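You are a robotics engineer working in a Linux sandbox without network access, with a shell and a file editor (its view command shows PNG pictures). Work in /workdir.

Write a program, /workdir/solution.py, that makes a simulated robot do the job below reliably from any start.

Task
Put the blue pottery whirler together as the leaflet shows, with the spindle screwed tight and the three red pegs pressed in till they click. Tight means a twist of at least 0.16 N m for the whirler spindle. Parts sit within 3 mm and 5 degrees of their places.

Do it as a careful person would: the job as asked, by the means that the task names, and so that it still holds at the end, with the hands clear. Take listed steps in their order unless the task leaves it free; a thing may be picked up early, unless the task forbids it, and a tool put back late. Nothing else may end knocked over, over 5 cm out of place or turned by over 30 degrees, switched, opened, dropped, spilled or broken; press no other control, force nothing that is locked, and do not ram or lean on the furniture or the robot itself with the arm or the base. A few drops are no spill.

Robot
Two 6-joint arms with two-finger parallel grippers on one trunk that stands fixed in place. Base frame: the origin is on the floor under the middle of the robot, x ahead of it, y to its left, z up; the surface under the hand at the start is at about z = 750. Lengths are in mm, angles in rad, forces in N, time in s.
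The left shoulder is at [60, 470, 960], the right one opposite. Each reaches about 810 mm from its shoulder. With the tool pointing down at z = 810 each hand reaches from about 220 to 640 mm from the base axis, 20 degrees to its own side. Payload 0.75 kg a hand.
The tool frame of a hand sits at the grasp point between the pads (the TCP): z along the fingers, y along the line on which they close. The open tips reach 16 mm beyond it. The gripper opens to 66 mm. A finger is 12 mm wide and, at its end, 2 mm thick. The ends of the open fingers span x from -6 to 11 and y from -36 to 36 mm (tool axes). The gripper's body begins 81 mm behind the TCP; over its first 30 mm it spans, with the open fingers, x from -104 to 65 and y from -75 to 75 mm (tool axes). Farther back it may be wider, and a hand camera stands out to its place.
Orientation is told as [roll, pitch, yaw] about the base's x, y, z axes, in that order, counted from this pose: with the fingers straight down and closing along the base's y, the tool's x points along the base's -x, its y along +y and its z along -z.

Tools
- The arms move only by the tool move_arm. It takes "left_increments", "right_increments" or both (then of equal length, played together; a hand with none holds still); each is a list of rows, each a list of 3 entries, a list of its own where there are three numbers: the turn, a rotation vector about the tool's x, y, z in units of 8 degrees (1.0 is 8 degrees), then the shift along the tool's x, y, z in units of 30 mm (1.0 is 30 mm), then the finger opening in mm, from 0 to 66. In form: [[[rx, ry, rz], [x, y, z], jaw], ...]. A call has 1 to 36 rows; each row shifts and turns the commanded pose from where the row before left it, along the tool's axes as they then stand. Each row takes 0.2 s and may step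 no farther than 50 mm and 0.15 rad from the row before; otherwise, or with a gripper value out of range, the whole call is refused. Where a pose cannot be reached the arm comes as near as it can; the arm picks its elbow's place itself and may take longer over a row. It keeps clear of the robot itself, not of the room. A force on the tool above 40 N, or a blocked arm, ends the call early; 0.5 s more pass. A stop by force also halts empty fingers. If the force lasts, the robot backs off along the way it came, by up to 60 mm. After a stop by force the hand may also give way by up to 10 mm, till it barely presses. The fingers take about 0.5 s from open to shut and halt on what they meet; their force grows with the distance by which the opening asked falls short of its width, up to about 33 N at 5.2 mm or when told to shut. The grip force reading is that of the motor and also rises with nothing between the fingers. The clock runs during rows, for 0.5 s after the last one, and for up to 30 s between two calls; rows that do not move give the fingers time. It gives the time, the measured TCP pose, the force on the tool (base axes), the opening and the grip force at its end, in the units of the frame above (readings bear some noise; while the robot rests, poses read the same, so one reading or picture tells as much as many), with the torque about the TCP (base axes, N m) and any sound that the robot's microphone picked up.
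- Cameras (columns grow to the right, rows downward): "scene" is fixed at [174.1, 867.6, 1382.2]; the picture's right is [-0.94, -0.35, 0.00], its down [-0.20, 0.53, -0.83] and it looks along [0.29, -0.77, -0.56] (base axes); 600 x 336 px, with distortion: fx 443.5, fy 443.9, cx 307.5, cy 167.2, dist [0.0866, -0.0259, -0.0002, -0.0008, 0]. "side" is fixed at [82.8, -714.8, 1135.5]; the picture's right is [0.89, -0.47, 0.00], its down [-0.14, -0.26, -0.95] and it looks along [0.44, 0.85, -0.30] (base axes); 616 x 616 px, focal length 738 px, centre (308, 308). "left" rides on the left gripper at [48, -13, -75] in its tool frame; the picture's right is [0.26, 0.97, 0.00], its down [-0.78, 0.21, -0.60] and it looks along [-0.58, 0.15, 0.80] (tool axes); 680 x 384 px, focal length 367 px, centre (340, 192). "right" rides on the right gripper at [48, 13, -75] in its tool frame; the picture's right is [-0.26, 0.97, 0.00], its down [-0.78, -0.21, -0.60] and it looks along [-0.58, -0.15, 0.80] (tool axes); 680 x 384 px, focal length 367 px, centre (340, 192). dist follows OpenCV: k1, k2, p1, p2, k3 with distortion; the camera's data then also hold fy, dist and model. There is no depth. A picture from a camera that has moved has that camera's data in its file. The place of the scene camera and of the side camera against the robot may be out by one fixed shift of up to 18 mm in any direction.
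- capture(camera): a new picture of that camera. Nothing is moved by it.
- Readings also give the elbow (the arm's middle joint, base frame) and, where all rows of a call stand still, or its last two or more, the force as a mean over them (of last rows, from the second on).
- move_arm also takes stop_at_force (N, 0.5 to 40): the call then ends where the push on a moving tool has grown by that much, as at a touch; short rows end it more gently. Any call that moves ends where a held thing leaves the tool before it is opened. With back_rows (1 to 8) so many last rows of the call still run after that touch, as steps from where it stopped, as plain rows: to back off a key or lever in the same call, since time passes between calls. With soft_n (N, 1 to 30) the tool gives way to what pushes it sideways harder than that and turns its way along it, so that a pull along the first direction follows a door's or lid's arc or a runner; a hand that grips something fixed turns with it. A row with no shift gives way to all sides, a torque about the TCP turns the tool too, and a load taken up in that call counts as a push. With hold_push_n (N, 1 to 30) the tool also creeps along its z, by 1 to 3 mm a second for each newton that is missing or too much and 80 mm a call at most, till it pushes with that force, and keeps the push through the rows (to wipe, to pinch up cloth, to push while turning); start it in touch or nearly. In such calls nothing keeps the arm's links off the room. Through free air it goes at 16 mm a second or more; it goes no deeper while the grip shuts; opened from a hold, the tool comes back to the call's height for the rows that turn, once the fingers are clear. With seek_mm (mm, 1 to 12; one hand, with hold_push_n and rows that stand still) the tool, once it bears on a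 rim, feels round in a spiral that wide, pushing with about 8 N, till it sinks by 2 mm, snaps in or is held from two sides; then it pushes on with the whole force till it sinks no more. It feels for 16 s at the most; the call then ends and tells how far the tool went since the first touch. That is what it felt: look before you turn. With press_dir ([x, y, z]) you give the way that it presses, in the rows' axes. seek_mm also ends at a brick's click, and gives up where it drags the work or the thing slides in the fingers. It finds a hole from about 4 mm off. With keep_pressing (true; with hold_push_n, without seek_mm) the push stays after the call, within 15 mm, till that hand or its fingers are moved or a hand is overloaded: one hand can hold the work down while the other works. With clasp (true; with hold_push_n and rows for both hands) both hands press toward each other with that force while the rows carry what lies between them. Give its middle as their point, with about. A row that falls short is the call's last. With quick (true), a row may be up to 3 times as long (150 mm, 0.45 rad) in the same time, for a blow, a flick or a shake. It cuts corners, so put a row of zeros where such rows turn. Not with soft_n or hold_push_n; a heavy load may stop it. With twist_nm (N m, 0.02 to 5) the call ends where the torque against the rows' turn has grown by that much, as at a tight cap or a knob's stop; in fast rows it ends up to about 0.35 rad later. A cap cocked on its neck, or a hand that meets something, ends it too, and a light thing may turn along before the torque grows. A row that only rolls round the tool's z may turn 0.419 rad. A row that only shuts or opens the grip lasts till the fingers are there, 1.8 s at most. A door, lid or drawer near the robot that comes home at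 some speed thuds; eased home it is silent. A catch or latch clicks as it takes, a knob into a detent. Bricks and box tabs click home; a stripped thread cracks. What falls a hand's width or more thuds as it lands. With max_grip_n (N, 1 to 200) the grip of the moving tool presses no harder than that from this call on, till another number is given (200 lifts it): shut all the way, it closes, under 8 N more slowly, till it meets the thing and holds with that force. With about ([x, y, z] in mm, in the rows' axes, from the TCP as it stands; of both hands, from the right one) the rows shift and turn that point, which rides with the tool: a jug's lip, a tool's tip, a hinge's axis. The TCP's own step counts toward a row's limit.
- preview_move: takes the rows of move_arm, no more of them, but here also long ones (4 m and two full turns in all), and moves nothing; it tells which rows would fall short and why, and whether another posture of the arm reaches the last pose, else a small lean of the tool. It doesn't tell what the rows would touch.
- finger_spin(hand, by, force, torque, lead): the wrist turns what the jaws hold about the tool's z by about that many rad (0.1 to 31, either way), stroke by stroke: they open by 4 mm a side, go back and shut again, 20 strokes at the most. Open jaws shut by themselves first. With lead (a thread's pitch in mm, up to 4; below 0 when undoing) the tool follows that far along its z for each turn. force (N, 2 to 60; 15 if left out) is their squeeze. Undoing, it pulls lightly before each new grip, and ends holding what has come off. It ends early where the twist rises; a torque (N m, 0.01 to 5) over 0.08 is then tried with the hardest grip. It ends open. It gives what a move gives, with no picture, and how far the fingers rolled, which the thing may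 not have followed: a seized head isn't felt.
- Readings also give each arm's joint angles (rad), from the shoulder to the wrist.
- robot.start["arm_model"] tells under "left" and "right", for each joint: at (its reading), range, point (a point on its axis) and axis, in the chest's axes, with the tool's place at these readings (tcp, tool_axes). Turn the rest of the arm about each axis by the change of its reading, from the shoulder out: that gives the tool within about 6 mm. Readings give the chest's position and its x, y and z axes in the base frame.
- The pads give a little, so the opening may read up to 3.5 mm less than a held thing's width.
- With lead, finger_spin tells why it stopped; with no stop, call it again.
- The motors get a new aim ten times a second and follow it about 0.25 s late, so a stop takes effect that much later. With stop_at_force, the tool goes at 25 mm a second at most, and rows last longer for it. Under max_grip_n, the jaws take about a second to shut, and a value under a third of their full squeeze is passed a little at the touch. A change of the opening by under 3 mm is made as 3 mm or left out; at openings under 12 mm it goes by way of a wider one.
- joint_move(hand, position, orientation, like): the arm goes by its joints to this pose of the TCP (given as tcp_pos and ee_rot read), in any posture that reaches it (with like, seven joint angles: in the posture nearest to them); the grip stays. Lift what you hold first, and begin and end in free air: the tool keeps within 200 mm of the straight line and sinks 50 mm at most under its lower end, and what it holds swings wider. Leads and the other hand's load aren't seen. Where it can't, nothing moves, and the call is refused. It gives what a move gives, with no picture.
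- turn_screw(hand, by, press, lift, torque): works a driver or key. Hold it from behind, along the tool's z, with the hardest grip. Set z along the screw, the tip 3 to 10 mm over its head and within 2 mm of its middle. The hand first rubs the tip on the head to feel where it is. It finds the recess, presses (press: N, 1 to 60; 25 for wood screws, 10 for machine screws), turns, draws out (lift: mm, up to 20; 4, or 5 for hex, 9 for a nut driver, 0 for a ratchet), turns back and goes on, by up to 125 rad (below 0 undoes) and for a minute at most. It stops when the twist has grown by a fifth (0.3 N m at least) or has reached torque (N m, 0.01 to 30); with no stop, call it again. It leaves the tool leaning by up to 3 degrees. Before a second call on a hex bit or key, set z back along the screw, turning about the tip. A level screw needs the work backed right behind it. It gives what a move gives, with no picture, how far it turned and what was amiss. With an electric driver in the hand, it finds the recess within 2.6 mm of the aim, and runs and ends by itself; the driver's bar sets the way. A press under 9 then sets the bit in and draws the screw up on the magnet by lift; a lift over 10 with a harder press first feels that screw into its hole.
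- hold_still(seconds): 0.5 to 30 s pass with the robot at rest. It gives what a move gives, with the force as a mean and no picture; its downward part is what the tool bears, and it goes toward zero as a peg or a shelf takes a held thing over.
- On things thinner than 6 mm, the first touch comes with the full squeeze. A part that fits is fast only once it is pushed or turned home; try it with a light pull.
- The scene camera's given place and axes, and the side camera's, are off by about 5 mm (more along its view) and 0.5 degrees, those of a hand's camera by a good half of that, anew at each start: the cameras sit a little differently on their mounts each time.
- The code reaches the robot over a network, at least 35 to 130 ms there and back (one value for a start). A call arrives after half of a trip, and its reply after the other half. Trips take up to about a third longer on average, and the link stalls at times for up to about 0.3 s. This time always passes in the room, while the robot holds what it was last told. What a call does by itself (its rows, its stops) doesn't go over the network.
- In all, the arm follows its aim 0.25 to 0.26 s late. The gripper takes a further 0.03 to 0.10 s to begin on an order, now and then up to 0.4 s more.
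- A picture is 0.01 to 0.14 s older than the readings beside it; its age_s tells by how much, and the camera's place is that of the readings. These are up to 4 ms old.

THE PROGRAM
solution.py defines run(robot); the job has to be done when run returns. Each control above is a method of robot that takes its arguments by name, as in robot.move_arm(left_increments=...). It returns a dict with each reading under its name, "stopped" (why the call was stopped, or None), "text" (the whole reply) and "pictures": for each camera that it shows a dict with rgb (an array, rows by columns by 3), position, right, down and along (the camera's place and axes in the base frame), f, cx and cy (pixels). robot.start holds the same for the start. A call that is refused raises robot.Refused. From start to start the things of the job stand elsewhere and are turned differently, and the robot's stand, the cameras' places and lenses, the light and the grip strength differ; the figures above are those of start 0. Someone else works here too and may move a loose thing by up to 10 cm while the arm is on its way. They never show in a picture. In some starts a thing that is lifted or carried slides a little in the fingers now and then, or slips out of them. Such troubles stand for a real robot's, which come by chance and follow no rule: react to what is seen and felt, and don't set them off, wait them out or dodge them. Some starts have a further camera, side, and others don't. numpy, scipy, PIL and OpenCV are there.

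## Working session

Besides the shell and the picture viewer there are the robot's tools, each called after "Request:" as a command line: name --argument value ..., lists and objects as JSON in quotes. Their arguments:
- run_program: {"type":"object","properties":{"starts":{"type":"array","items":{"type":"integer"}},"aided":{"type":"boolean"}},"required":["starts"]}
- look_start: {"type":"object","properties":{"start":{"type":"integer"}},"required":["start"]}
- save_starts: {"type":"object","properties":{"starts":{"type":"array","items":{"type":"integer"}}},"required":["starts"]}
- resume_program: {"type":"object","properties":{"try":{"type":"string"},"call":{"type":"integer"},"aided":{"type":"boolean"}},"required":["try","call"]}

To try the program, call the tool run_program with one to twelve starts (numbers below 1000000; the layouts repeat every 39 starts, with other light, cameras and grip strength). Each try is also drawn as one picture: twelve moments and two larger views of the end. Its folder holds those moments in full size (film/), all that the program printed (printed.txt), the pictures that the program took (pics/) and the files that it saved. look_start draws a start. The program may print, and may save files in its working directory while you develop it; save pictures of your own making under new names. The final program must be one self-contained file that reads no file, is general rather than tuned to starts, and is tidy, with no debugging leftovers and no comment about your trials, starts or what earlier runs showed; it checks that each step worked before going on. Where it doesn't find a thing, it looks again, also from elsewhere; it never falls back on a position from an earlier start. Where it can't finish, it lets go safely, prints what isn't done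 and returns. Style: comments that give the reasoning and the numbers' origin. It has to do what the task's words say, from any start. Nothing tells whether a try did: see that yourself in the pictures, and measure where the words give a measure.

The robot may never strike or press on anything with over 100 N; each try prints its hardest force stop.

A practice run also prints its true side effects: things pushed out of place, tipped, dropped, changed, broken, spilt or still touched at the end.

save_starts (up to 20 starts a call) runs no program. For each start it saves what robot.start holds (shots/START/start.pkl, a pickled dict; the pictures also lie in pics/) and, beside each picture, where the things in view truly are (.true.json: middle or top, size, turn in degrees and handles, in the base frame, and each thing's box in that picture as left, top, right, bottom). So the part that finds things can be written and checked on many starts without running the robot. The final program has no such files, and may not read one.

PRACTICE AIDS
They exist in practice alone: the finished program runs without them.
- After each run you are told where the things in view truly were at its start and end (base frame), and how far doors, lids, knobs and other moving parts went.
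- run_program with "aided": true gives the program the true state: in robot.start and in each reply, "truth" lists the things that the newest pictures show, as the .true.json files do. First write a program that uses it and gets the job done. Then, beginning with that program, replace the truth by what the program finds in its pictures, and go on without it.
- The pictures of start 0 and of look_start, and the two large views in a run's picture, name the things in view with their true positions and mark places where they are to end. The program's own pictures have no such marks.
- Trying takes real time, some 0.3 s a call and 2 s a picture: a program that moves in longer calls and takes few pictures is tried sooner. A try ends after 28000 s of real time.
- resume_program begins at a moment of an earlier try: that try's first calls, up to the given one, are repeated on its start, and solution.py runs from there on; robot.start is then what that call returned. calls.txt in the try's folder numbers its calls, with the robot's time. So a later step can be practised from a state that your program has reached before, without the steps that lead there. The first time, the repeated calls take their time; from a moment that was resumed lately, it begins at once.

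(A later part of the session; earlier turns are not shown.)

```bash
cd /workdir && sed -n 1,290p src/p9*
```

```text
# -------------------------------------------------------------------- the job

# Heights over the table in the finished whirler: each part rests on the one below.
SPINDLE_SEAT = FOOT_TOP - HEX_BOTTOM
SPINDLE_START = SPINDLE_SEAT + 7  # Where the thread begins to take.
SHAFT_TOP = SPINDLE_SEAT + SPINDLE_TOP
HEAD_SEAT = SPINDLE_SEAT + HEX_TOP + 2 * THICKNESS[WASHER] + THICKNESS[BALL_RING]


class Job(Hands):
    """The steps of the leaflet."""

    def __init__(self, robot):
        super().__init__(robot)
        self.stack = []  # The parts that are on the foot.
        self.head = None  # The head, once it is among them.
        self.astray = []  # Parts that have to be found again.
        self.undone = ['spindle screwed tight', 'first washer', 'ball ring', 'second washer', 'head',
                       'first peg', 'second peg', 'third peg']

    def seat(self, height):
        return shift(spot(self.foot.pose) + height * Z)

    def look_at_whirler(self, arm, near=None):
        """Look at the whirler past whatever the hand holds, from a posture near this one if one is given."""
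        for attempt in range(4):
            mark = self.head or self.foot
            if near is None or attempt % 2:
                q = self.stands(arm, mark.middle + 25 * Z, (170, 260), 60, 25, 3000)
            else:
                q = near + self.chance.normal(size=(3000, 6)) * 75 / LEVERS
                q = q[arm.leeway(q) > 0.02]
            optics, cameras = self.optics, arm.camera(q)
            pixels = optics.pixels(carry(inv(cameras), carry(mark.pose, mark.shape.skin[::2])))
            shown = optics.look_up(optics.between_fingers(arm, arm.width if arm.load else OPEN, arm.load), pixels).mean(1)
            sight = spot(cameras) - mark.middle
            costs = (-4 * shown + norm(sight, axis=1) / 150 + np.abs(unit(sight)[:, 2] - 0.75) * 2
                     + np.abs((q - (arm.q if near is None else near)) * LEVERS).max(1) / 250)
            if not self.go_to_best(arm, q, costs):
                raise Trouble('no place to see the whirler from')
            view = self.look(arm)
            if self.see_whirler(view):
                return view
            if attempt or not arm.load:  # A load may just have been in the way.
                self.find_whirler()
        raise Trouble('the whirler does not show clearly')

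    def see_whirler(self, view):
        """Bring the places of the foot and all that is on it up to date, if the view shows it."""
        if self.head:
            fit = self.refit(self.head, view.past([]), 6, spread(60, 3) * DEG, doubt([10, 10, 1.5, 1, 1, 15]))
        else:
            level = Thing(FOOT, shift(np.r_[self.foot.middle[:2], TABLE]))
            fit = self.refit(level, view.past(self.stack), 6)
        TRACE('whirler', self.head or self.foot, fit)
        seen = fit.match > 0.5 and fit.tint > 0.45 and fit.match * fit.visible > 0.11
        if seen:
            self.move_whirler(fit.pose)
            # The head looks the same after a third of a turn, but for the pegs that are in.
            pegs = np.reshape([part.middle for part in self.stack if part.shape is PEG], (-1, 3))
            poses = fit.pose @ turn(Z, around(3))
            red = view.look_up(view.colour('red'), view.project(carry(poses @ inv(fit.pose), pegs)), 0.3).sum(1)
            if red.max() > red[0] + 0.8:
                self.move_whirler(poses[red.argmax()])
        return seen

    def move_whirler(self, pose):
        """Note that the whirler's widest part has this pose."""
        mark = self.head or self.foot
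        step = between(mark.pose, pose) * [1, 1, 1, 0, 0, mark is self.head]
        change = nudge(mark.pose, step) @ inv(mark.pose)
        for thing in [self.foot] + self.stack:
            thing.pose = (change if thing.shape in (HEAD, PEG) else shift(step[:3])) @ thing.pose

    def find_whirler(self):
        mark, things = self.head or self.foot, self.room.things
        self.room.things = [thing for thing in things if thing not in [self.foot] + self.stack]
        try:
            tall = max(carry(thing.pose, thing.shape.skin)[:, 2].max() for thing in [self.foot] + self.stack) - TABLE
            self.move_whirler(self.look_for(mark.shape, [HEAD_SEAT if self.head else 0], mark.middle, tall)[0])
        finally:
            self.room.things = things if self.foot in things else things + [self.foot]

    def fetch(self, thing, places):
        """Take a part in a grip that suits one of places, laying it down first if need be; gives the arm."""
        for _ in range(4):
            arm, hold, spin, rest = plan(self.arms, thing, places, self.besides(thing), self.besides(thing))
            self.take(arm, thing, hold, spin)
            if rest is None:
                return arm
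            self.lay_down(arm, rest[None])
        raise Trouble(f'no good grip on the {thing.shape.name}')

    def insert(self, arm, places, entry, point):
        """Start the load into or onto the whirler, which its point meets entry above one of places.

        Gives that place, and how far the load has gone in.
        """
        for _ in range(4):
            place = self.best_put(arm, places())
            view = self.look_at_whirler(arm, arm.solve(shift((entry + 40) * Z) @ place @ inv(arm.load.pose)))
            self.check_grip(arm)
            self.see_load(arm, view)
            place = self.best_put(arm, places())
            arm.shunned.append(place @ inv(arm.load.pose))
            self.travel(arm, arm.solve(shift((entry + 22) * Z) @ place @ inv(arm.load.pose)))
            self.hover(arm, shift((entry + 10) * Z) @ place, point, 2.0)
            # One picture of both from here leaves out what the calibration has missed.
            view = self.look(arm)
            self.check_grip(arm)
            if self.see_load(arm, view) and arm.load.shape is SPINDLE:
                continue  # It has slid, and against the foot its mirroring sides show too faintly to say how.
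            mark = self.head or self.foot
            group = Group([mark] + [thing for thing in [self.foot] + self.stack if thing is not mark])
            fit = Fit(group, mark.pose, [view.past([])], doubt([1, 1, 0.7, 0.2, 0.2, 2 if self.head else 0.01]), 1.5)
            TRACE('group', between(mark.pose, fit.pose) * [1, 1, 1, 57, 57, 57], fit.match, fit.visible)
            if fit.match > 0.4:
                place = fit.pose @ inv(mark.pose) @ place
            place = aligned(shift(spot(place)), arm.pose @ arm.load.pose)
            self.hover(arm, shift((entry + 4) * Z) @ place, point, 1.0)
            off = self.feel_in(arm, shift(entry * Z) @ place, point)
            TRACE('inserted', entry, off)
            if -off[2] > {SPINDLE: 1, PEG: 1.5}.get(arm.load.shape, 2.5) and norm(off[:2]) < ASTRAY:
                arm.shunned.pop()
                # Sight and touch are about equally good, so the place is taken half way between them.
                return shift(off * [0.5, 0.5, 0]) @ place, -off[2]
            self.line(arm, shift(25 * Z) @ arm.pose, 12)
        raise Trouble(f'the {arm.load.shape.name} does not go into its place')

    def height_on_shaft(self, part, height, view):
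        """How far over its seat at this height a view shows a ring or the head on the shaft, or None."""
        tilts = turn(np.r_[[0 * Z], circle(10 * DEG, 0, 6), circle(21 * DEG, 0, 10)]) if part.shape in THICKNESS else turn(Z, part.shape.headings)
        rises = grid([0], [0], np.arange(-1, SHAFT_TOP - height + 2))
        fits = [Fit(part.shape, guess, [view], doubt([1.5, 1.5, 2, 4, 4, 10]), 2)
                for _, guess in best_poses([view], part.shape, self.seat(height) @ tilts, rises, 1, 2)]
        fit = max(fits, key=lambda fit: fit.match)
        TRACE('on shaft', height, fit)
        rise = spot(fit.pose)[2] - spot(self.seat(height))[2]
        if fit.match < 0.5 or fit.tint < 0.45 or rise < -3.5:
            return None
        part.pose = fit.pose
        return rise

    def comb_down(self, part, height):
        """Push a ring or the head that hangs on the shaft down to its seat, with a finger on each side."""
        arm, top = self.left, height + part.shape.high[2]
        arm.jaw = 23
        # If it hangs askew, one finger has to meet its high side.
        across = np.arctan2(part.pose[1, 2], part.pose[0, 2]) + np.array([-0.5, 0.5]) * np.pi
        tools = self.seat(top + FINGERTIP) @ turn(Z, across) @ FINGERS_DOWN @ shift(-PAD_X * X)
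        goal = tools[np.abs(arm.solve(tools)[:, 5]).argmin()]
        rise = max(SHAFT_TOP, part.middle[2] - TABLE + part.shape.high[2]) - top + 10
        self.travel(arm, arm.solve(shift((rise + 25) * Z) @ goal))
        arm.settle(shift(rise * Z) @ goal, within=1.2)
        for left in np.arange(rise, -6, -6):
            self.line(arm, shift(left * Z) @ goal, 10, free=False)
        self.line(arm, shift((rise + 25) * Z) @ goal)

    def seated(self, part, height):
        """Look whether a ring or the head is on the shaft, and if so see that it is all the way down."""
        for attempt in range(4):
            others = self.besides(part)
            self.room.things = others + [Thing(part.shape, self.seat(SHAFT_TOP))]
            try:
                q = self.stands(self.left, spot(self.seat(height + 20)), (150, 210) if part.shape in THICKNESS else (220, 280), 55, 25, 3000)
                if not self.go_to_best(self.left, q, np.abs((q - self.left.q) * LEVERS).max(1)):
                    raise Trouble('no place to see the whirler from')
            finally:
                self.room.things = others
            rise = self.height_on_shaft(part, height, self.look(self.left))
            if rise is not None and rise < 2.5:
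                return True
            if rise is not None:
                self.room.things.append(part)
                self.comb_down(part, height)
            elif attempt:
                return False
        raise Lost(f'the {part.shape.name} is jammed on the shaft')

    def head_places(self):
        """The head is put on with no boss right behind the shaft, where the left hand reaches worst."""
        x, y, _ = spot(self.left.shoulder) - self.foot.middle
        return self.seat(HEAD_SEAT) @ turn(Z, np.arctan2(y, x) + np.array([0, 15, 30]) * DEG)

    def slip_on(self, part, height):
        """Slide a ring or the head down the shaft to this height."""
        def places():
            return self.head_places() if part.shape is HEAD else self.seat(height)[None]

        if part not in self.stack:
            arm = self.fetch(part, places())
            entry = SHAFT_TOP - height
            place, depth = self.insert(arm, places, entry, 0 * Z)
            # A ring that has swung in the pads would only be wedged tighter by more pushing.
            left = entry - depth if depth < 4.5 else self.lower(arm, place, entry - 9)
            if left < entry - 8:
                left = self.lower(arm, place, 2, 12)
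            TRACE('left', left)
            self.let_go(arm, shift(left * Z) @ place)
            rise = self.height_on_shaft(part, height, self.look(arm))
            if (left > 3 or rise is None or rise > 2.5) and not self.seated(part, height):
                raise Missing(part)
            self.note_on_whirler(part, height)

    def note_on_whirler(self, part, height):
        part.pose = aligned(self.seat(height), part.pose)
        self.room.things = self.besides(part) + [part]
        self.stack.append(part)
        if part.shape is HEAD:
            self.head = part

    def mount_place(self):
        """Where the foot must stand for the left hand to work on it from straight above."""
        here, shoulder = spot(self.foot.pose), spot(self.left.shoulder)
        # With its wrist 400 over the table, the arm reaches 556 from the shoulder.
        if apart(here, shoulder) < 556:
            return here
        places = here + grid(spread(200, 8), spread(200, 8), [0])
        places = places[(np.abs(apart(places, shoulder) - 525) < 15) & (places[:, 0] > self.room.of(LEAFLET)[0].pose[0, 3] - 330)]
        ways = np.linspace(here, places, 12)[2:]
        # Small parts can be taken out of the way; the others must be passed by.
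        large = Room([thing for thing in self.room.things if thing.shape in (BOARD, HEAD)])
        small = Room(self.room.of(PEG) + self.room.of(SPINDLE) + self.room.of(LEAFLET))
        tight = [np.maximum(need - room.distance(ways + height * Z, table=False), 0).max(0)
                 for room, height, need in ((large, 12, 85), (large, 33, 85), (small, 8, 85))]
        return places[(apart(places, here) + 20 * tight[0] + 20 * tight[1] + 0.5 * tight[2]).argmin()]

    def relay(self, part, places, later):
        """Move a part, if need be, to where it can be fetched for one of places when these things stand round it."""
        for _ in range(3):
            arm, hold, spin, rest = plan(self.arms, part, places, self.besides(part), later)
            if rest is None:
                return
            self.take(arm, part, hold, spin)
            self.lay_down(arm, rest[None])

    def clear_way(self, place):
        """Move the spindle and the pegs out of the foot's way to place."""
        feet = [Thing(FOOT, pose) for pose in shift(np.linspace(spot(self.foot.pose), place, 5)[1:])]
        for part in self.room.of(PEG) + self.room.of(SPINDLE):
            if Room(feet).distance(carry(part.pose, part.shape.skin), table=False).min() < 8:
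                places = place + (BOSSES + (HEAD_SEAT - PEG_SHOULDER) * Z if part.shape is PEG else [SPINDLE_START * Z])
                self.relay(part, shift(places), [thing for thing in self.besides(part) if thing is not self.foot] + feet)

    def ready_pegs(self):
        """The head on the whirler will bar the way to pegs behind it, so those are moved first."""
        head = Thing(HEAD, self.head_places()[1])
        for peg in self.room.of(PEG):
            later = [thing for thing in self.besides(peg) if thing.shape is not HEAD] + [head]
            self.relay(peg, head.pose @ shift(BOSSES - PEG_SHOULDER * Z), later)

    def drag_foot(self, place):
        """The foot is too heavy to lift, but it slides when pulled by its boss with about 20 N."""
        arm, holds = self.left, HOLDS[FOOT]
        poses = shift(np.linspace(spot(self.foot.pose), place, 3))
        tools = poses[:, None, None] @ turn(Z, around(72)) @ np.array([hold.tool for hold in holds])[:, None]
        costs = effort(arm, tools, holds[0].jaw, self.besides(self.foot), 0.01).sum(0)
        how, spin = np.unravel_index(costs.argmin(), costs.shape)
        TRACE('drag', place, costs.min(), holds[how])
        if np.isinf(costs.min()):
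            raise Trouble('no way to pull the foot within reach')
        self.grasp(arm, self.foot, holds[how], turn(Z, around(72)[spin]))
        goal = shift(place - spot(self.foot.pose)) @ arm.pose
        for _ in range(30):
            way = between(arm.pose, goal)
            if norm(way[:2]) < 8:
                break
            pull = arm.bend(15 * unit(way[:3] * [1, 1, 0]), arm.hold.pad)
            self.line(arm, nudge(goal, -way * [1, 1, 0, 0, 0, 0] * max(1 - 20 / norm(way[:2]), 0)), 6, free=False, bend=pull)
            TRACE('pull', between(arm.pose, goal)[:3], arm.force, arm.width)
            self.check_grip(arm)
        self.line(arm, arm.pose, 6, free=False)
        self.let_go(arm, shift(np.r_[spot(arm.pose @ arm.load.pose)[:2], TABLE]))
        self.look_at_whirler(arm)

    def make_ready(self):
        for _ in range(4):
            place = self.mount_place()
            if apart(place, self.foot.middle) < 1:
                return
            self.clear_way(place)
            self.drag_foot(place)
        raise Trouble('the foot does not come within reach')

    def stand_spindle(self, spindle):
        """Set the spindle's thread into the foot's hole, where it stands by itself."""
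        def places():
            return self.seat(SPINDLE_START)[None]

        arm = self.fetch(spindle, places())
```

```bash
cd /workdir && sed -n 290,530p src/p9*; cat dev/e15.py dev/trace.py dev/ed.py
```

```text
        arm = self.fetch(spindle, places())
        self.let_go(arm, self.insert(arm, places, FOOT_TOP - SPINDLE_TIP - SPINDLE_START, SPINDLE_TIP * Z)[0])
        self.stack.append(spindle)

    def see_spindle(self, spindle, view):
        """Fit the spindle's height and the turn of its hexagon; gives how far it is from home."""
        poses = self.seat(SPINDLE_SEAT) @ turn(Z, around(60)[:10])
        guess = best_poses([view], SPINDLE, poses, grid(spread(2, 1), spread(2, 1), np.arange(-1, 9.5)), 1, 1)[0][1]
        fit = Fit(SPINDLE, guess, [view], doubt([0.5, 0.5, 3, 2, 2, 10]), 1.5)
        TRACE('spindle', fit)
        if fit.match < 0.5:
            raise Missing(spindle)
        left = spot(fit.pose)[2] - spot(self.seat(SPINDLE_SEAT))[2]
        spindle.pose = aligned(shift(spot(fit.pose) + max(-left, 0) * Z), fit.pose)
        return left

    def over_spindle(self, spindle, tips, spins, roll):
        """The left hand's pose on the spindle's axis with its fingertips at this height on it, nearest to a roll."""
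        tools = spindle.pose @ shift((tips + FINGERTIP) * Z) @ turn(Z, spins) @ FINGERS_DOWN
        return tools[np.abs(self.left.solve(tools)[:, 5] - roll).argmin()]

    def screw_in(self, spindle):
        """Run the spindle down by its shaft, in strokes of the wrist."""
        arm = self.left
        self.see_spindle(spindle, self.look_at_whirler(arm))
        arm.jaw = OPEN
        self.travel(arm, arm.solve(self.over_spindle(spindle, HEX_TOP + 6, around(72), 2.7) @ LAST_LOOK))
        arm.jaw = 34
        self.line(arm, self.over_spindle(spindle, HEX_TOP + 18, around(72), 2.7))
        # The thread has 7 to go at 1.5 a turn, and a stroke is 5.4 rad: six strokes, if none slips.
        for stroke in range(12):
            miss = arm.settle(self.over_spindle(spindle, HEX_TOP + 7, around(720), 2.7), within=1.0)
            arm.grip(0)
            width = arm.width
            home = not arm.roll(-2.7, 0.2, twist_nm=0.12)
            TRACE('stroke', miss[:3], width, arm.twist, arm.force, home)
            arm.grip(30, 2)
            arm.roll(2.7, 0.4)
            left = self.see_spindle(spindle, self.look(arm))
            if left < (3 if home or stroke > 6 else 0):
                return
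        raise Trouble('the spindle does not run down')

    def twist_home(self):
        """Turn the gripped hexagon on for one stroke; tells whether it has become tight.

        The twist reading holds about 0.13 N m of the wrist's own friction and as
        much noise. So 0.42 in the mean of three is well over the 0.16 asked for, and
        not much more can be had: the foot turns along on the table.
        """
        arm, twists = self.left, []
        stopped = not arm.roll(-2.0, 0.06, twist_nm=0.15)
        while stopped and len(twists) < 16 and not (len(twists) > 2 and np.mean(twists[-3:]) > 0.42):
            arm.roll(arm.aim[5] - 0.02 * (arm.twist < 0.5), 0.03)
            twists.append(arm.twist)
            TRACE('tighten', arm.q[5], (arm.aim[5] - arm.q[5]) * 1000, arm.twist)
        arm.roll(arm.q[5], 0.05)
        return stopped and np.mean(twists[-3:]) > 0.34

    def tighten(self, spindle):
        """The pads slip on the round shaft, so the last twist is given on the hexagon."""
        arm = self.left
        for _ in range(6):
            goal = self.over_spindle(spindle, HEX_BOTTOM + 4, around(6) + 30 * DEG, 2.2)
            arm.jaw = 48
            self.line(arm, shift(20 * Z) @ goal)
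            arm.settle(goal, within=1.2)
            arm.grip(0, 4)
            TRACE('hex', arm.width)
            tight = self.twist_home()
            arm.grip(48)
            self.line(arm, shift(30 * Z) @ arm.pose)
            arm.jaw = OPEN
            self.line(arm, shift(25 * Z) @ arm.pose)
            left = self.see_spindle(spindle, self.look(arm))
            TRACE('home', tight, left)
            if tight and left < 3:
                return
        raise Trouble('the spindle does not get tight')

    def mount_spindle(self, spindle):
        if spindle not in self.stack:
            self.make_ready()
            self.stand_spindle(spindle)
        self.screw_in(spindle)
        self.tighten(spindle)

    def free_bosses(self):
        places = self.head.pose @ shift(BOSSES - PEG_SHOULDER * Z)
        return places[[all(apart(spot(place), part.middle) > 20 for part in self.stack if part.shape is PEG) for place in places]]

    def press(self, arm, home):
        """Push the held peg down toward home, harder and harder, and let it go; tells whether it has clicked."""
        goal, tip = home @ inv(arm.load.pose), carry(arm.load.pose, PEG_TIP * Z[None])[0]
        for force in range(6, 31, 3):  # The task's range for push fits.
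            height = spot(arm.pose)[2] - spot(goal)[2]
            if arm.clicked or height < -6:  # So deep, the fingers must be sliding.
                break
            if force > 10 and height > 7:  # 9 N take a peg down to its catch.
                raise Trouble('the peg stands beside its hole')
            self.line(arm, shift((height - 1.5) * Z) @ goal, 4, free=False, bend=arm.bend(-force * Z, tip))
            TRACE('press', force, between(goal, arm.pose) * [1, 1, 1, 57, 57, 57], arm.force, arm.width, arm.clicked)
        self.line(arm, shift((spot(arm.pose) - spot(goal)) * Z) @ goal, 4, free=False)
        if not arm.clicked and self.see_load(arm, self.look(arm)) and lean(arm.pose @ arm.load.pose) > 10 * DEG:
            raise Trouble('the peg has swung out of its hole')
        self.let_go(arm, home)
        return arm.clicked

    def height_in_boss(self, peg, places, view):
        """How far over its home a view shows a peg in one of these bosses, or None."""
        fits = [Fit(PEG, best_poses([view], PEG, place[None], grid([0], [0], np.arange(-1, 13)), 1, 1)[0][1],
                    [view], doubt([1, 1, 2, 2, 2, 1]), 1.5) for place in places]
        fit, place = max(zip(fits, places), key=lambda pair: pair[0].match * pair[0].tint)
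        TRACE('in boss', between(place, fit.pose)[:3], fit)
        if fit.match < 0.4 or fit.tint < 0.6:
            return None
        peg.pose = shift((spot(fit.pose) - spot(place)) * Z) @ place
        return spot(peg.pose)[2] - spot(place)[2]

    def press_in(self, peg):
        """Set a peg into a free boss, if it is not yet in one, and press it till it has clicked and sits home."""
        arm, clicked = self.left, False
        if peg not in self.stack:
            arm = self.fetch(peg, self.free_bosses())
            home, _ = self.insert(arm, self.free_bosses, PEG_SHOULDER - PEG_TIP, PEG_TIP * Z)
            clicked = self.press(arm, home)
            self.stack.append(peg)
        for presses in range(4):
            view = self.look_at_whirler(arm)
            homes = self.head.pose @ shift(BOSSES - PEG_SHOULDER * Z)
            rise = self.height_in_boss(peg, homes[[apart(spot(homes), peg.middle).argmin()]], view)
            if rise is None:
                raise Missing(peg)
            # A peg that has not clicked stands 3 high. Should the click have gone unheard, it is home after a second push.
            if (clicked and rise < 2.5) or (presses and rise < 1.5):
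                return
            # It was pushed askew. Standing free in its hole, it is upright for a new grip.
            arm, hold, spin, _ = plan(self.arms, peg, peg.pose[None], self.besides(peg), self.besides(peg))
            self.grasp(arm, peg, hold, spin)
            self.stack.remove(peg)
            clicked |= self.press(arm, shift(-rise * Z) @ arm.pose @ arm.load.pose)
            self.stack.append(peg)
        raise Trouble('the peg does not click')

    def find_again(self, part):
        """Find a part that was moved or has fallen."""
        if part is self.foot:
            return self.find_whirler()
        self.room.things = self.besides(part)
        if part in self.stack:
            self.stack.remove(part)
        height = self.next_height()
        if part.shape in (WASHER, BALL_RING, HEAD) and apart(part.middle, self.foot.middle) < 25 and self.seated(part, height):
            return self.note_on_whirler(part, height)
        if part.shape is PEG and self.head and apart(part.middle, self.foot.middle) < 90:
            view = self.look_at_whirler(self.left)
            if self.height_in_boss(part, self.free_bosses(), view) is not None:
                self.room.things.append(part)
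                return self.stack.append(part)
        pose, views = self.look_for(part.shape, RING_LEVELS if part.shape in THICKNESS else [0], part.middle, fallen=True)
        board, = self.room.of(BOARD)
        rings = [ring for ring in self.room.things + [part] if on_post(ring) and board.distance(ring.middle[None]) < 12]
        part.pose = pose
        self.room.things.append(part)
        if on_post(part) and apart(carry(board.pose, POSTS), part.middle).min() > 8:
            # A ring that sits at a post's height, but not on a known post, has been moved with its board.
            moved = self.find_board(part, views)
            if moved is not None:
                for ring in rings:
                    ring.pose = pose if ring is part else moved @ inv(board.pose) @ ring.pose
                board.pose = moved

    def next_height(self):
        return SPINDLE_SEAT + HEX_TOP + sum(THICKNESS.get(part.shape, 0) for part in self.stack)

    def recover(self):
        """Get back to empty hands, with the place of every part known."""
        for arm in self.arms:
            self.astray += filter(None, [self.back_off(arm)])
        for arm in self.arms:
            self.empty(arm)
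        while self.astray:
            self.find_again(self.astray[0])
            del self.astray[0]

    def attempt(self, step, *arguments):
        """Do a step; after trouble, put things right and do it again."""
        for tries in range(12):
            try:
                if tries:
                    self.recover()
                return step(*arguments)
            except (Trouble, self.robot.Refused, ValueError) as trouble:  # A fit to nothing is a ValueError.
                print(f'Trouble: {trouble}')
                TRACE('trouble', trouble, where())
                if isinstance(trouble, Missing) and trouble.thing not in self.astray:
                    self.astray.append(trouble.thing)
        raise Lost('the trouble does not end')

    def finish(self, step, *arguments):
        """Do the next step of the leaflet."""
        self.attempt(step, *arguments)
        print(f'Done: {self.undone.pop(0)}')
        TRACE('step', self)

    def assemble(self):
        self.attempt(self.calibrate)
        self.attempt(self.survey)
        TRACE('things', *self.room.things)
        TRACE('step', self)
        room = self.room
        (spindle,), (ring,), (head,), washers = room.of(SPINDLE), room.of(BALL_RING), room.of(HEAD), room.of(WASHER)
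        self.finish(self.mount_spindle, spindle)
        for part in (washers[0], ring, washers[1]):
            self.finish(self.slip_on, part, self.next_height())
        self.attempt(self.ready_pegs)
        self.finish(self.slip_on, head, HEAD_SEAT)
        # The right hand reaches only the bosses on its own side, so its pegs go first.
        for peg in sorted(room.of(PEG), key=lambda peg: peg.middle[1]):
            self.finish(self.press_in, peg)

    def withdraw(self):
        """End with both hands empty and clear of everything."""
        for arm in self.arms:
            for step in (self.back_off, self.empty, lambda arm: self.travel(arm, PARKED)):
                try:
                    step(arm)
                except (Trouble, self.robot.Refused, ValueError) as trouble:
                    print(f'Trouble: {trouble}')


def run(robot):
    job = Job(robot)
    try:
        job.assemble()
    except Lost as reason:
        print(f'Giving up, since {reason}. Not done: {", ".join(job.undone)}.')
    finally:
        job.withdraw()
_run=run
def run(robot):
    try: _run(Counted(robot))
    except Exception as x: print('CRASH',repr(x),where())
    TRACE('end');save_log()
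import pickle,time,os
np.set_printoptions(precision=2,suppress=True,linewidth=250)
class Counted:
    """counts calls as calls.txt does, logs replies"""
    n=0;clock=0
    def __init__(s,r): s.r=r;s.start=r.start;s.Refused=r.Refused
    def __getattr__(s,k):
        f=getattr(s.r,k)
        def g(**a):
            out=f(**a);Counted.n+=1;Counted.clock=out.get('clock',Counted.clock)
            if k!='capture':
                extra=[l for l in out['text'].split('\n') if not l.startswith(('left','right','chest','clock'))]
                if extra: TRACE('TEXT',extra,[x for x in out if not x.startswith(('left','right','chest','clock','text','stopped','pictures'))])
                LOG.append((Counted.n,k,a,{x:y for x,y in out.items() if x!='pictures'}))
            return out
        return g
LOG=[]
def TRACE(tag,*a):
    def f(x):
        if isinstance(x,Fit): return f"[{getattr(x.shape,'name','')} {spot(x.pose)} z{x.pose[:3,2]} m{x.match:.2f} v{x.visible:.2f} t{x.tint:.2f}]"
        if isinstance(x,Hold): return f'H(w{x.thickness:.0f} jaw{x.jaw:.0f} h{carry(x.tool,x.pad[None])[0,2]:.0f} tilt{np.arctan2(x.tool[0,2],-x.tool[2,2])/DEG:.0f} c{x.cost:.1f})'
        if isinstance(x,Chain): return x.name
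        if isinstance(x,Shape): return x.name
        if isinstance(x,Thing): return f"<{x.shape.name} {spot(x.pose)} z{x.pose[:3,2]}>"
        if isinstance(x,np.ndarray) and x.shape==(4,4): return f"P{spot(x)}z{x[:3,2]}"
        if isinstance(x,np.ndarray) and x.size>12: return f"rms{np.sqrt(np.mean(x**2)):.2f}"
        if isinstance(x,float): return f"{x:.2f}"
        return str(x)
    with open('trace.txt','a') as o: print(f'#{Counted.n} t{Counted.clock:.0f} c{time.process_time():.0f}',tag,*map(f,a),file=o)
    if tag=='step': checkpoint(*a)
SHAPES={s.name:s for s in (FOOT,SPINDLE,PEG,WASHER,BALL_RING,HEAD,BOARD,LEAFLET,RIM,SHEET)}
class _P(pickle.Pickler):
    def persistent_id(s,o):
        if isinstance(o,Shape): return ('shape',o.name)
        if isinstance(o,Counted): return ('robot',)
        if isinstance(o,type) and o.__name__ in ('Thing','Room','Arm','Eyes','Job','Hands','View','Hold','Job'): return ('class',o.__name__)
def checkpoint(job,*a):
    views=job.views;job.views=[]
    with open(f'state_{Counted.n}.pkl','wb') as o: _P(o).dump(job)
    job.views=views;save_log()
def save_log(): pickle.dump(LOG,open('log.pkl','wb'))
def restore(path,robot):
    class U(pickle.Unpickler):
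        def persistent_load(s,p): return SHAPES[p[1]] if p[0]=='shape' else robot if p[0]=='robot' else globals()[p[1]]
    Counted.n=int(path.split('_')[-1][:-4])
    e=U(open(path,'rb')).load()
    for a in e.arms:
        a.__dict__.setdefault('shunned',[]);a.__dict__.setdefault('clicked',False);q,w=a.q,a.width;a.read(robot.start);TRACE('restore',a,(a.q-q)*1000,a.width-w,robot.start.get('stopped'))
        assert np.abs(a.q-q).max()<.04 and abs(a.width-w)<3,'replay differs'
    return e
def dump_views(e,name='views.pkl'):
    pickle.dump(dict(err=[a.error for a in e.arms],wood=[a.wood for a in e.arms],foot=e.foot.pose,views=[(v.arm.name,v.q,v.width,cv2.imencode('.png',v.rgb)[1]) for v in e.views]),open(name,'wb'))
_look=Eyes.look
def _traced_look(s,arm):
    v=_look(s,arm);os.makedirs('looks',exist_ok=True);cv2.imwrite(f'looks/{Counted.n}.png',v.rgb[...,::-1])
    pickle.dump(dict(arm=arm.name,q=v.q,width=v.width,err=arm.error,wood=arm.wood,focal=v.focal,centre=v.centre,load=v.load and (v.load.shape.name,v.load.pose),pad=getattr(arm,'hold',None) and arm.hold.pad,things=[(t.shape.name,t.pose) for t in s.room.things]),open(f'looks/{Counted.n}.pkl','wb'))
    return v
Eyes.look=_traced_look
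def where():
    import traceback
    return ' '.join(l.split(', in ')[1]+':'+l.split('line ')[1].split(',')[0] for l in traceback.format_exc().split('\n') if ', in ' in l)
def sub(f,a,b,n=1):
    f='/workdir/src/'+[x for x in __import__('os').listdir('/workdir/src') if x.startswith(f)][0]
    s=open(f).read(); assert s.count(a)>=1,(f,a); assert n!=1 or s.count(a)==1,(f,a,s.count(a)); open(f,'w').write(s.replace(a,b))
def cut(f,a,b,new):
    f='/workdir/src/'+[x for x in __import__('os').listdir('/workdir/src') if x.startswith(f)][0]
    s=open(f).read();assert s.count(a)==1,(f,a,s.count(a));i=s.index(a);j=s.index(b,i) if b else len(s);open(f,'w').write(s[:i]+new+s[j:])
```

```bash
cd /workdir && cat src/p6*
```

```text
# ------------------------------------------- looking: calibration and search

WORK_AREA = 220, 300  # The parts are laid out up to this far in x and y from a point just right of the foot.


def area(step, *heights):
    """Places all over the stretch that the hands can reach, on the table or this high over it."""
    return grid(np.arange(200, 760, step), np.arange(-400, 580, step), TABLE + np.array(heights or [0]))


def ray(pixel):
    """A pixel's direction in a hand camera's frame."""
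    return unit(np.r_[np.array(pixel) - (340, 192), 367.4])


def resting(shape):
    """How well a part's pose is known from the top it rests on, before a fit."""
    return doubt([10, 10, 1.5, 10, 10, 15] if shape in (PEG, SPINDLE) else [10, 10, 0.7, 0.5, 0.5, 15])


class Eyes:
    """Moves the hands about to look: calibrates the arms and finds the parts."""

    def __init__(self, robot):
        self.robot, self.room = robot, Room(unknown=HEAD_TOP + 10, wall=540.0)
        self.left, self.right = self.arms = Arm(robot, 'left'), Arm(robot, 'right')
        self.left.other, self.right.other = self.right, self.left
        self.views = [View(robot.start['pictures'][arm.name], arm) for arm in self.arms]
        self.optics = self.views[0]  # Both cameras are built alike, so any view tells what another would show.
        self.foot, self.work_area = None, area(10).mean(0)
        self.chance = np.random.default_rng(0)

    def travel(self, arm, goal):
        """Take the arm to a posture; the other one waits out of the way."""
        for mover, target in ((arm.other, PARKED), (arm, goal)):
            if np.abs(mover.q - target).max() > (0.06 if mover is not arm else 0.001):
                route = self.room.route(mover, target)
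                if route is None:
                    raise Trouble(f'no free way for the {mover.name} hand')
                mover.go(*route)

    def look(self, arm):
        view = View(self.robot.capture(camera=arm.name)['pictures'][arm.name], arm)
        self.views = self.views[-30:] + [view]
        return view

    def stands(self, arm, target, distances, steepest=90, flattest=40, count=1500):
        """Random postures in which the target shows between the open fingertips."""
        pick = self.chance.uniform
        aim = ray((340, 125))
        cameras = (shift(target) @ turn(Z, pick(-np.pi, np.pi, count))
                   @ turn(Y, (90 - pick(flattest, steepest, count)) * DEG) @ shift(np.outer(pick(*distances, count), Z))
                   @ turn(Z, pick(-np.pi, np.pi, count)) @ FINGERS_DOWN @ turn(np.cross(aim, Z)))
        q = arm.solve(cameras @ inv(arm.lens()))
        return q[arm.leeway(q) > 0.03]

    def go_to_best(self, arm, postures, costs, margin=20.0):
        """Go to the cheapest of the postures that is clear and can be got to; an empty hand opens there."""
        order = np.argsort(costs)[:400]
        for first in range(0, len(order), 40):
            batch = postures[order[first:first + 40]]
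            for goal in batch[self.room.clearance(arm, batch, OPEN, arm.load) > margin][:4]:
                if self.room.route(arm, goal) is not None:
                    self.travel(arm, goal)
                    if arm.jaw != OPEN and not arm.load:
                        arm.grip(OPEN)
                    return True
        return False

    # The fingertips give each camera's place on its hand, and the foot, seen from
    # several sides, gives the joints' zeros: in truth it stays where it is.

    def see_fingers(self, arm, view):
        """The middle of the open fingertips in the camera's frame."""
        view.free[:] = 1
        guess = best_poses([view], OpenFingers, view.tool[None], grid(*[spread(12, 2)] * 3), 1.5, 1)[0][1]
        fit = Fit(OpenFingers, guess, [view], doubt([5, 5, 5, 0.3, 0.3, 0.3]), 2)
        if fit.match < 0.5:
            return None
        arm.error[6:9] += (spot(view.tool) - spot(fit.pose)) @ view.tool[:3, :3]
        return carry(inv(view.camera) @ fit.pose, FINGERTIP * Z[None])[0]

    def see_foot(self, view):
        """The foot's fit in a view whose place may still be centimetres off, or None."""
        loose = doubt([30, 30, 30, 5, 5, 0.1])
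        fits = [Fit(FOOT, pose, [view], loose, 6)
                for height in (-20, -7, 7, 20) for _, pose in scan([view], [view.free], FOOT, area(6, height), 6)[:1]]
        fits = [fit for fit in fits if fit.match > 0.4 and fit.tint > 0.45 and fit.visible > 0.45]
        if not fits:
            return None
        # The dome's outline fits nearly as well at other tilts, so those are tried too.
        best = max(fits, key=lambda fit: fit.match * fit.visible ** 0.3)
        fits = [Fit(FOOT, nudge(best.pose, np.r_[0, 0, 0, tilt]), [view], loose, 4) for tilt in circle(3 * DEG, 0, 4)]
        best = max(fits + [best], key=lambda fit: fit.match)
        return best if best.match > 0.68 else None

    def adjust(self, tips, sightings):
        """Least squares for both arms' errors and the foot's place; gives the covariance and each sighting's misfit."""
        size = len(ERROR_SIZES)
        scales = np.r_[ERROR_SIZES, ERROR_SIZES, 100, 100]
        owners, q, seen, weights = (np.array(column) for column in zip(*sightings))

        def misfits(state):
            values, rows, feet = state * scales, [state[:-2]], seen.copy()
            for arm, error in zip(self.arms, (values[:size], values[size:-2])):
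                if tips[arm] is not None:
                    rows.append((carry(arm.lens(error), tips[arm][None])[0] - FINGERTIP * Z) / 0.35)
                if arm in owners:
                    feet[owners == arm] = arm.camera(q[owners == arm], error) @ seen[owners == arm]
            off = np.c_[spot(feet) - np.r_[values[-2:], TABLE], -feet[:, 1, 2], feet[:, 0, 2]]
            return np.concatenate(rows + [(weights @ off[..., None]).ravel()])

        state = np.r_[self.left.error, self.right.error, self.foot.middle[:2]] / scales
        for _ in range(5):
            misfit = misfits(state)
            slopes = np.array([misfits(state + 1e-4 * step) - misfit for step in np.eye(len(state))]).T / 1e-4
            trust = 1 / (1 + (misfit / 4) ** 2)  # A poor sighting must not drag the rest along.
            covariance = inv(slopes.T @ (slopes * trust[:, None]) + 1e-6 * np.eye(len(state)))
            state -= covariance @ slopes.T @ (trust * misfit)
        values = state * scales
        self.left.error, self.right.error = values[:size], values[size:-2]
        self.foot.pose = shift(np.r_[values[-2:], TABLE])
        return covariance * np.outer(scales, scales), norm(misfit[-5 * len(q):].reshape(-1, 5), axis=1)

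    def telling_stands(self, arm, covariance):
        """Postures to see the foot from, and how little each would tell about this arm."""
        size = len(ERROR_SIZES)
        own = np.r_[np.arange(size) + (size if arm is self.right else 0), -2, -1]
        q = self.stands(arm, self.foot.middle, (215, 400), flattest=28, count=5000)[:500]
        seen = inv(arm.camera(q)) @ self.foot.pose
        slopes = [between(self.foot.pose, arm.camera(q, arm.error + 1e-3 * step) @ seen) / 1e-3 / step.sum()
                  for step in np.diag(ERROR_SIZES)]
        slopes = np.stack(slopes + [np.tile(-axis, (len(q), 1)) for axis in np.eye(6)[:2]], 2)
        noise = np.outer(norm(spot(seen), axis=1) / 250, [0.4, 0.4, 0.6, 0.3 * DEG, 0.3 * DEG])
        slopes = slopes[:, :5] / noise[..., None]
        gain = np.linalg.slogdet(np.eye(5) + slopes @ covariance[np.ix_(own, own)] @ slopes.transpose(0, 2, 1))[1]
        return q, 0.15 * np.abs(q - arm.q).max(1) - gain

    def calibrate(self):
        self.learn_wood()
        tips = {arm: self.see_fingers(arm, view) for arm, view in zip(self.arms, self.views)}
        for _ in range(3):
            self.learn_wood()
            self.find_foot()
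            if self.sight_foot(tips):
                return self.learn_wood()
            # Sightings that keep disagreeing mean that the foot was moved meanwhile.
            self.views = [self.look(arm) for arm in self.arms]
            for arm in self.arms:
                arm.error = np.r_[np.zeros(6), arm.error[6:9], np.zeros(9)]
        raise Trouble('the arms could not be calibrated on the foot')

    def sight_foot(self, tips, wanted=8):
        """Gather sightings till each arm has enough that agree; tells whether it has."""
        sightings, covariance = [], np.diag(np.r_[ERROR_SIZES, ERROR_SIZES, 30, 30] ** 2)
        for _ in range(3 * wanted + 2):
            counts = {arm: sum(sighting[0] is arm for sighting in sightings) for arm in self.arms}
            arm = self.right if counts[self.right] < wanted else self.left
            if counts[arm] >= wanted:
                return True
            # At first the hand may be 30 mm from where it seems to be.
            if not self.go_to_best(arm, *self.telling_stands(arm, covariance), margin=45 if counts[arm] < 2 else 22):
                break
            view = self.look(arm)
            fit = self.see_foot(view)
            if fit:
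                sightings.append((arm, view.q, inv(view.camera) @ fit.pose, self.weights(fit, view)))
                covariance, misfits = self.adjust(tips, sightings)
                TRACE('calib', arm, fit, misfits.max())
                if counts[arm] >= 4 and misfits.max() > 7:  # Five errors of size 1 make about 2.2.
                    del sightings[misfits.argmax()]
                    covariance, _ = self.adjust(tips, sightings)
        return False

    @staticmethod
    def weights(fit, view):
        """What turns a sighting's errors in place and tilt into independent ones of size 1."""
        # Edges are good to about half a pixel; the joints' readings to 0.15 mm and 0.05 degrees.
        covariance = inv(fit.knowledge / 0.5 ** 2 + doubt([30, 30, 30, 5, 5, 0.1]))[:5, :5]
        sight = spot(fit.pose) - view.eye
        covariance[:3, :3] += (0.15 ** 2 + (0.05 * DEG * norm(sight)) ** 2) * np.eye(3) + np.outer(sight, sight) / 1e6
        covariance[3:, 3:] += (0.15 * DEG) ** 2 * np.eye(2)
        return inv(np.linalg.cholesky(covariance))

    def learn_wood(self):
        """Bring the views up to date, and take the table's colour in each camera from them."""
        for view in self.views:
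            view.place()
        for arm in self.arms:
            tints = np.hstack([view.wood() for view in self.views if view.arm is arm])
            if tints.shape[1] > 50:
                arm.wood = np.median(tints, 1)

    def find_foot(self):
        """The foot roughly, from the newest pictures or else from further ones."""
        self.room.things, self.room.wall = [], 540.0
        views = self.views
        for _ in range(14):
            fits = [fit for fit in map(self.see_foot, views) if fit]
            if fits:
                place = spot(max(fits, key=lambda fit: fit.match * fit.visible).pose)
                self.foot = Thing(FOOT, shift(np.r_[place[:2], TABLE]))
                # The leaflet cannot stand nearer than the foot's far rim.
                self.room.things, self.room.wall, self.work_area = [self.foot], place[0] + 80, place - 40 * Y
                return
            views = [self.explore(self.views, area(10), self.work_area)]
        raise Trouble('the foot is nowhere to be seen')

    def explore(self, views, wanted, centre):
        """Take the picture that shows most of those wanted places which the views have not, first near centre."""
        def shown(camera, mask):
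            # A place counts only if a part on it would show whole, from near and steep enough.
            local = carry(inv(camera), wanted + 10 * Z)
            inland = cv2.distanceTransform(np.pad(mask[1:-1, 1:-1], 1), cv2.DIST_L2, 3)
            room = self.optics.look_up(inland, self.optics.pixels(local)) * local[..., 2] / self.optics.focal
            distance = norm(local, axis=-1)
            return np.clip(room / 30, 0, 1) * (distance < 500) * (spot(camera)[..., 2:] - TABLE > 0.6 * distance)

        large = [thing for thing in self.room.things if thing.shape in (FOOT, HEAD, LEAFLET)]
        need = (Room(large).distance(wanted + 20 * Z, table=False) > 0) / (1 + (apart(wanted, centre) / 400) ** 2)
        need *= np.where((np.abs(wanted - self.work_area)[:, :2] < WORK_AREA).all(1), 1, 0.03)
        for view in views:
            bare = view.look_up(view.beside(large), view.project(wanted + 10 * Z))
            need *= 1 - (0.2 + 0.55 * bare) * shown(view.camera, view.free)
        options = []
        for arm in self.arms:
            targets = wanted[self.chance.choice(len(wanted), 2000, p=(need + 1e-9) / (need + 1e-9).sum())]
            q = self.stands(arm, targets, (300, 440), flattest=45, count=2000)[:150]
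            if len(q):
                cameras = arm.camera(q)
                gain = shown(cameras, self.optics.between_fingers(arm)) @ need
                for view in views[-3:]:  # Only views from different sides tell a part's height.
                    gain *= 1 - 0.4 * np.exp(-(norm(spot(cameras) - view.eye, axis=1) / 130) ** 2)
                # A hand that holds something is better left at rest.
                options.append((-gain / (1 + 0.05 * np.abs(q - arm.q).max(1) + 2 * bool(arm.load)), q, arm))
        for costs, q, arm in sorted(options, key=lambda option: option[0].min()):
            if self.go_to_best(arm, q, costs):
                return self.look(arm)
        raise Trouble('no place to look from')

    def find_leaflet(self):
        places = grid(self.foot.middle[0] + np.arange(80, 340, 8), np.arange(-250, 450, 12), [TABLE])
        poses = turn(Z, SHEET.headings) @ LEANING
        for _ in range(4):
            guess = best_poses(self.views, SHEET, poses, places, 7, 1)[0][1]
            fit = Fit(SHEET, guess, self.views, doubt([20, 20, 1, 0.5, 0.5, 5]), 10)
            TRACE('leaflet', fit)
            if fit.match > 0.4 and fit.tint > 0.45:
                self.room.things.append(Thing(LEAFLET, fit.pose))
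                return
            self.explore([], places[places[:, 0] < self.foot.middle[0] + 230][::5], self.foot.middle)
        raise Trouble('the leaflet is nowhere to be seen')

    def search(self, shape, views, places, count):
        """Up to count new parts of this shape that two or more of the views agree on."""
        known = [thing for thing in self.room.things if thing.shape is not BOARD]
        flat = places[:, 2].max() == TABLE or shape is HEAD
        masks = [view.beside(known if flat else []) for view in views]
        step, levels, candidates = STEPS[shape], np.unique(places[:, 2]), []
        guesses = []
        for score, guess in scan(views, masks, RIM if shape is HEAD else shape, places, step):
            if score > 0.45 and all(norm((spot(guess) - spot(other)) / [14, 14, 6]) > 1 for other in guesses):
                guesses.append(guess)
        guesses = guesses[:2 + (count + 1) * len(levels)]
        # Which way round a pin lies shows only in the finer search.
        if shape in (PEG, SPINDLE):
            guesses += [guess @ (END_FOR_END if shape is PEG else turn(X, np.pi)) for guess in guesses]
        for guess in guesses:
            body = carry(guess, shape.skin)
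            best = showing_best(views, masks, body, 3)
            if len(best) < 2:
                continue
            # The search is done again, finer, in the views that show just this place.
            headings = shape.headings
            if shape in (PEG, SPINDLE):
                headings = np.arctan2(guess[1, 2], guess[0, 2]) + spread(10, 5) * DEG
            place = np.r_[spot(guess)[:2], levels[np.abs(levels - body[:, 2].min()).argmin()]]
            score, guess = best_poses(best, shape, shape.poses(headings), place + grid(*[spread(3 * step, 2)] * 2, [0]), 1.8, 1)[0]
            fit = Fit(shape, guess, best, resting(shape))
            # The cameras' places are a little off; a part that nearly rests on its top does rest on it.
            off = between(guess, fit.pose)
            rests = abs(off[2]) < 3.2 and abs(lean(fit.pose) - lean(guess)) < 4 * DEG
            thing = Thing(shape, nudge(guess, off * [1, 1, 0, 0, 0, 1]) if rests else fit.pose)
            # Someone may have moved it meanwhile, so the newest picture of the place must agree.
            latest = Fit(shape, fit.pose, [max(showing_best(views, masks, body, 8), key=views.index)], resting(shape))
            TRACE('search', score, fit, len(best), rests, latest)
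            if fit.match > 0.42 and score + fit.match > 1.12 and fit.tint > 0.5 and latest.match + latest.tint > 0.8:
                candidates.append((score + fit.match, thing))
        found = []
        # A part also fits fairly well a little farther along the line of sight, so the best fits go first.
        for _, thing in sorted(candidates, key=lambda candidate: -candidate[0]):
            if all(other.distance(carry(thing.pose, shape.skin)).min() > -4 and norm(other.middle - thing.middle) > 14
                   and (other.shape is not shape or shape not in THICKNESS or apart(other.middle, thing.middle) > 30)
                   for other in known + found):
                found.append(thing)
        return found[:count]

    def search_fallen(self, shape, views, places):
        """The best fit of a part that lies on a known thing, leans or stands on end, its middle near places; or None."""
        known = Room([thing for thing in self.room.things if thing.shape is not LEAFLET])
        # Known parts of its own kind would lend it their colour and edges.
        twins = [thing for thing in known.things if thing.shape is shape or {shape, thing.shape} <= set(THICKNESS)]
        views = [view.past(twins) for view in views]
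        masks, step, fits = [view.free for view in views], STEPS[shape] + 1, []
        gaps = np.minimum(known.distance(places, table=False), places[:, 2] - TABLE)
        places = places[(gaps > 0.35 * (shape.high - shape.low).min()) & (gaps < shape.radius)]
        for _, guess in scan(views, masks, RIM if shape is HEAD else shape, places, step, fallen=True)[:16]:
            best = showing_best(views, masks, carry(guess, shape.skin), 3)
            middle = carry(guess, shape.middle[None])[0]
            if len(best) < 2 or any(norm(thing.middle - middle) < 11 for thing in known.things):
                continue
            spins = turn(Z, {HEAD: HEAD.headings[::2], SPINDLE: around(24)[:4]}.get(shape, [0.0]))
            tilts = turn(np.r_[[0 * Z], circle(7 * DEG, 0, 6)])
            poses = (guess @ shift(shape.middle) @ tilts[:, None] @ spins @ shift(-shape.middle)).reshape(-1, 4, 4)
            _, guess = best_poses(best, shape, poses, grid(*[spread(step, step / 2)] * 3), 1.5, 1)[0]
            fit = Fit(shape, guess, best, doubt([10, 10, 10, 15, 15, 15]))
            body = carry(fit.pose, shape.skin)
            gap = min(known.distance(body, table=False).min(), body[:, 2].min() - TABLE)
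            TRACE('fallen', fit, gap)
            # It has to touch what bears it, and cannot be sunk in it.
            if -4 < gap < 5 and fit.tint > 0.5 and fit.visible > 0.5:
                fits.append(fit)
        return max(fits, key=lambda fit: fit.match, default=None)

    def find_board(self, ring, views):
        """The board's pose, from a ring that sits on one of its posts; or None."""
        poses = (turn(Z, BOARD.headings)[:, None] @ shift(-POSTS)).reshape(-1, 4, 4)
        place = np.r_[spot(ring.pose)[:2], TABLE + POST_TOP]
        views = showing_best(views, [view.free for view in views], place + circle(60, 0, 12), 4)
        scores = np.mean([view.rate(BOARD, poses, place[None], 3)[:, 0] for view in views], 0)
        fits = [Fit(BOARD, shift(place) @ poses[k], views, resting(BOARD), 4) for k in np.argsort(-scores)[:5]]
        fit = max(fits, key=lambda fit: fit.match)
        TRACE('board', scores.max(), fit)
        return fit.pose if fit.match > 0.35 else None

    def survey(self):
        """Look about till every part is found."""
        room = self.room
        if not room.of(LEAFLET):
            self.find_leaflet()
        for attempt in range(10):
            for _ in range(3):
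                self.explore(self.views, area(12), self.work_area)
            # Older pictures are at odds with newer ones if something was moved.
            views = self.views[-9:] if attempt % 3 == 2 else self.views
            for shape, count in PARTS.items():
                heights = [0] if shape not in THICKNESS else [POST_TOP] if attempt < 2 else RING_LEVELS
                if len(room.of(shape)) < count:
                    room.things += self.search(shape, views, area(STEPS[shape], *heights), count - len(room.of(shape)))
            for ring in filter(on_post, room.things):
                pose = None if room.of(BOARD) else self.find_board(ring, views)
                room.things += [] if pose is None else [Thing(BOARD, pose)]
            if room.of(BOARD) and all(len(room.of(shape)) == count for shape, count in PARTS.items()):
                room.unknown = 25.0
                return
        raise Lost('not all parts could be found')

    def look_for(self, shape, heights, near, tall=HEAD_TOP, fallen=False):
        """Look about, round near and then farther, for one more part of this shape; gives its pose and the views."""
        views, unknown = [], self.room.unknown
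        self.room.unknown = tall + 10
        try:
            for turn_number, reach in enumerate((125, 125, 125, 220, 400, 900, 900)):
                wanted, places = area(12), area(STEPS[shape], *heights)
                for _ in range(2 if reach < 300 else 4):
                    views.append(self.explore(views, wanted[apart(wanted, near) < reach], near))
                found = self.search(shape, views, places[apart(places, near) < reach], 1)
                if not found and fallen and turn_number:
                    places = area(STEPS[shape] + 1, *np.arange(4, 150, STEPS[shape] + 1))
                    fit = self.search_fallen(shape, views, places[apart(places, near) < min(reach, 260)])
                    found = [fit] if fit and fit.match > 0.62 - 0.03 * turn_number else []
                if found:
                    return found[0].pose, views
        finally:
            self.room.unknown = unknown
        raise Lost(f'the {shape.name} is nowhere to be seen')


def on_post(thing):
    return thing.shape in THICKNESS and abs(spot(thing.pose)[2] - TABLE - POST_TOP) < 3.5 and lean(thing.pose) < 5 * DEG


PARTS = {HEAD: 1, PEG: 3, WASHER: 2, BALL_RING: 1, SPINDLE: 1}
STEPS = {FOOT: 6, HEAD: 5, SPINDLE: 4, PEG: 3, WASHER: 3, BALL_RING: 3}  # The search's grid for each part.
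RING_LEVELS = [0, BOARD_TOP, POST_TOP]
```

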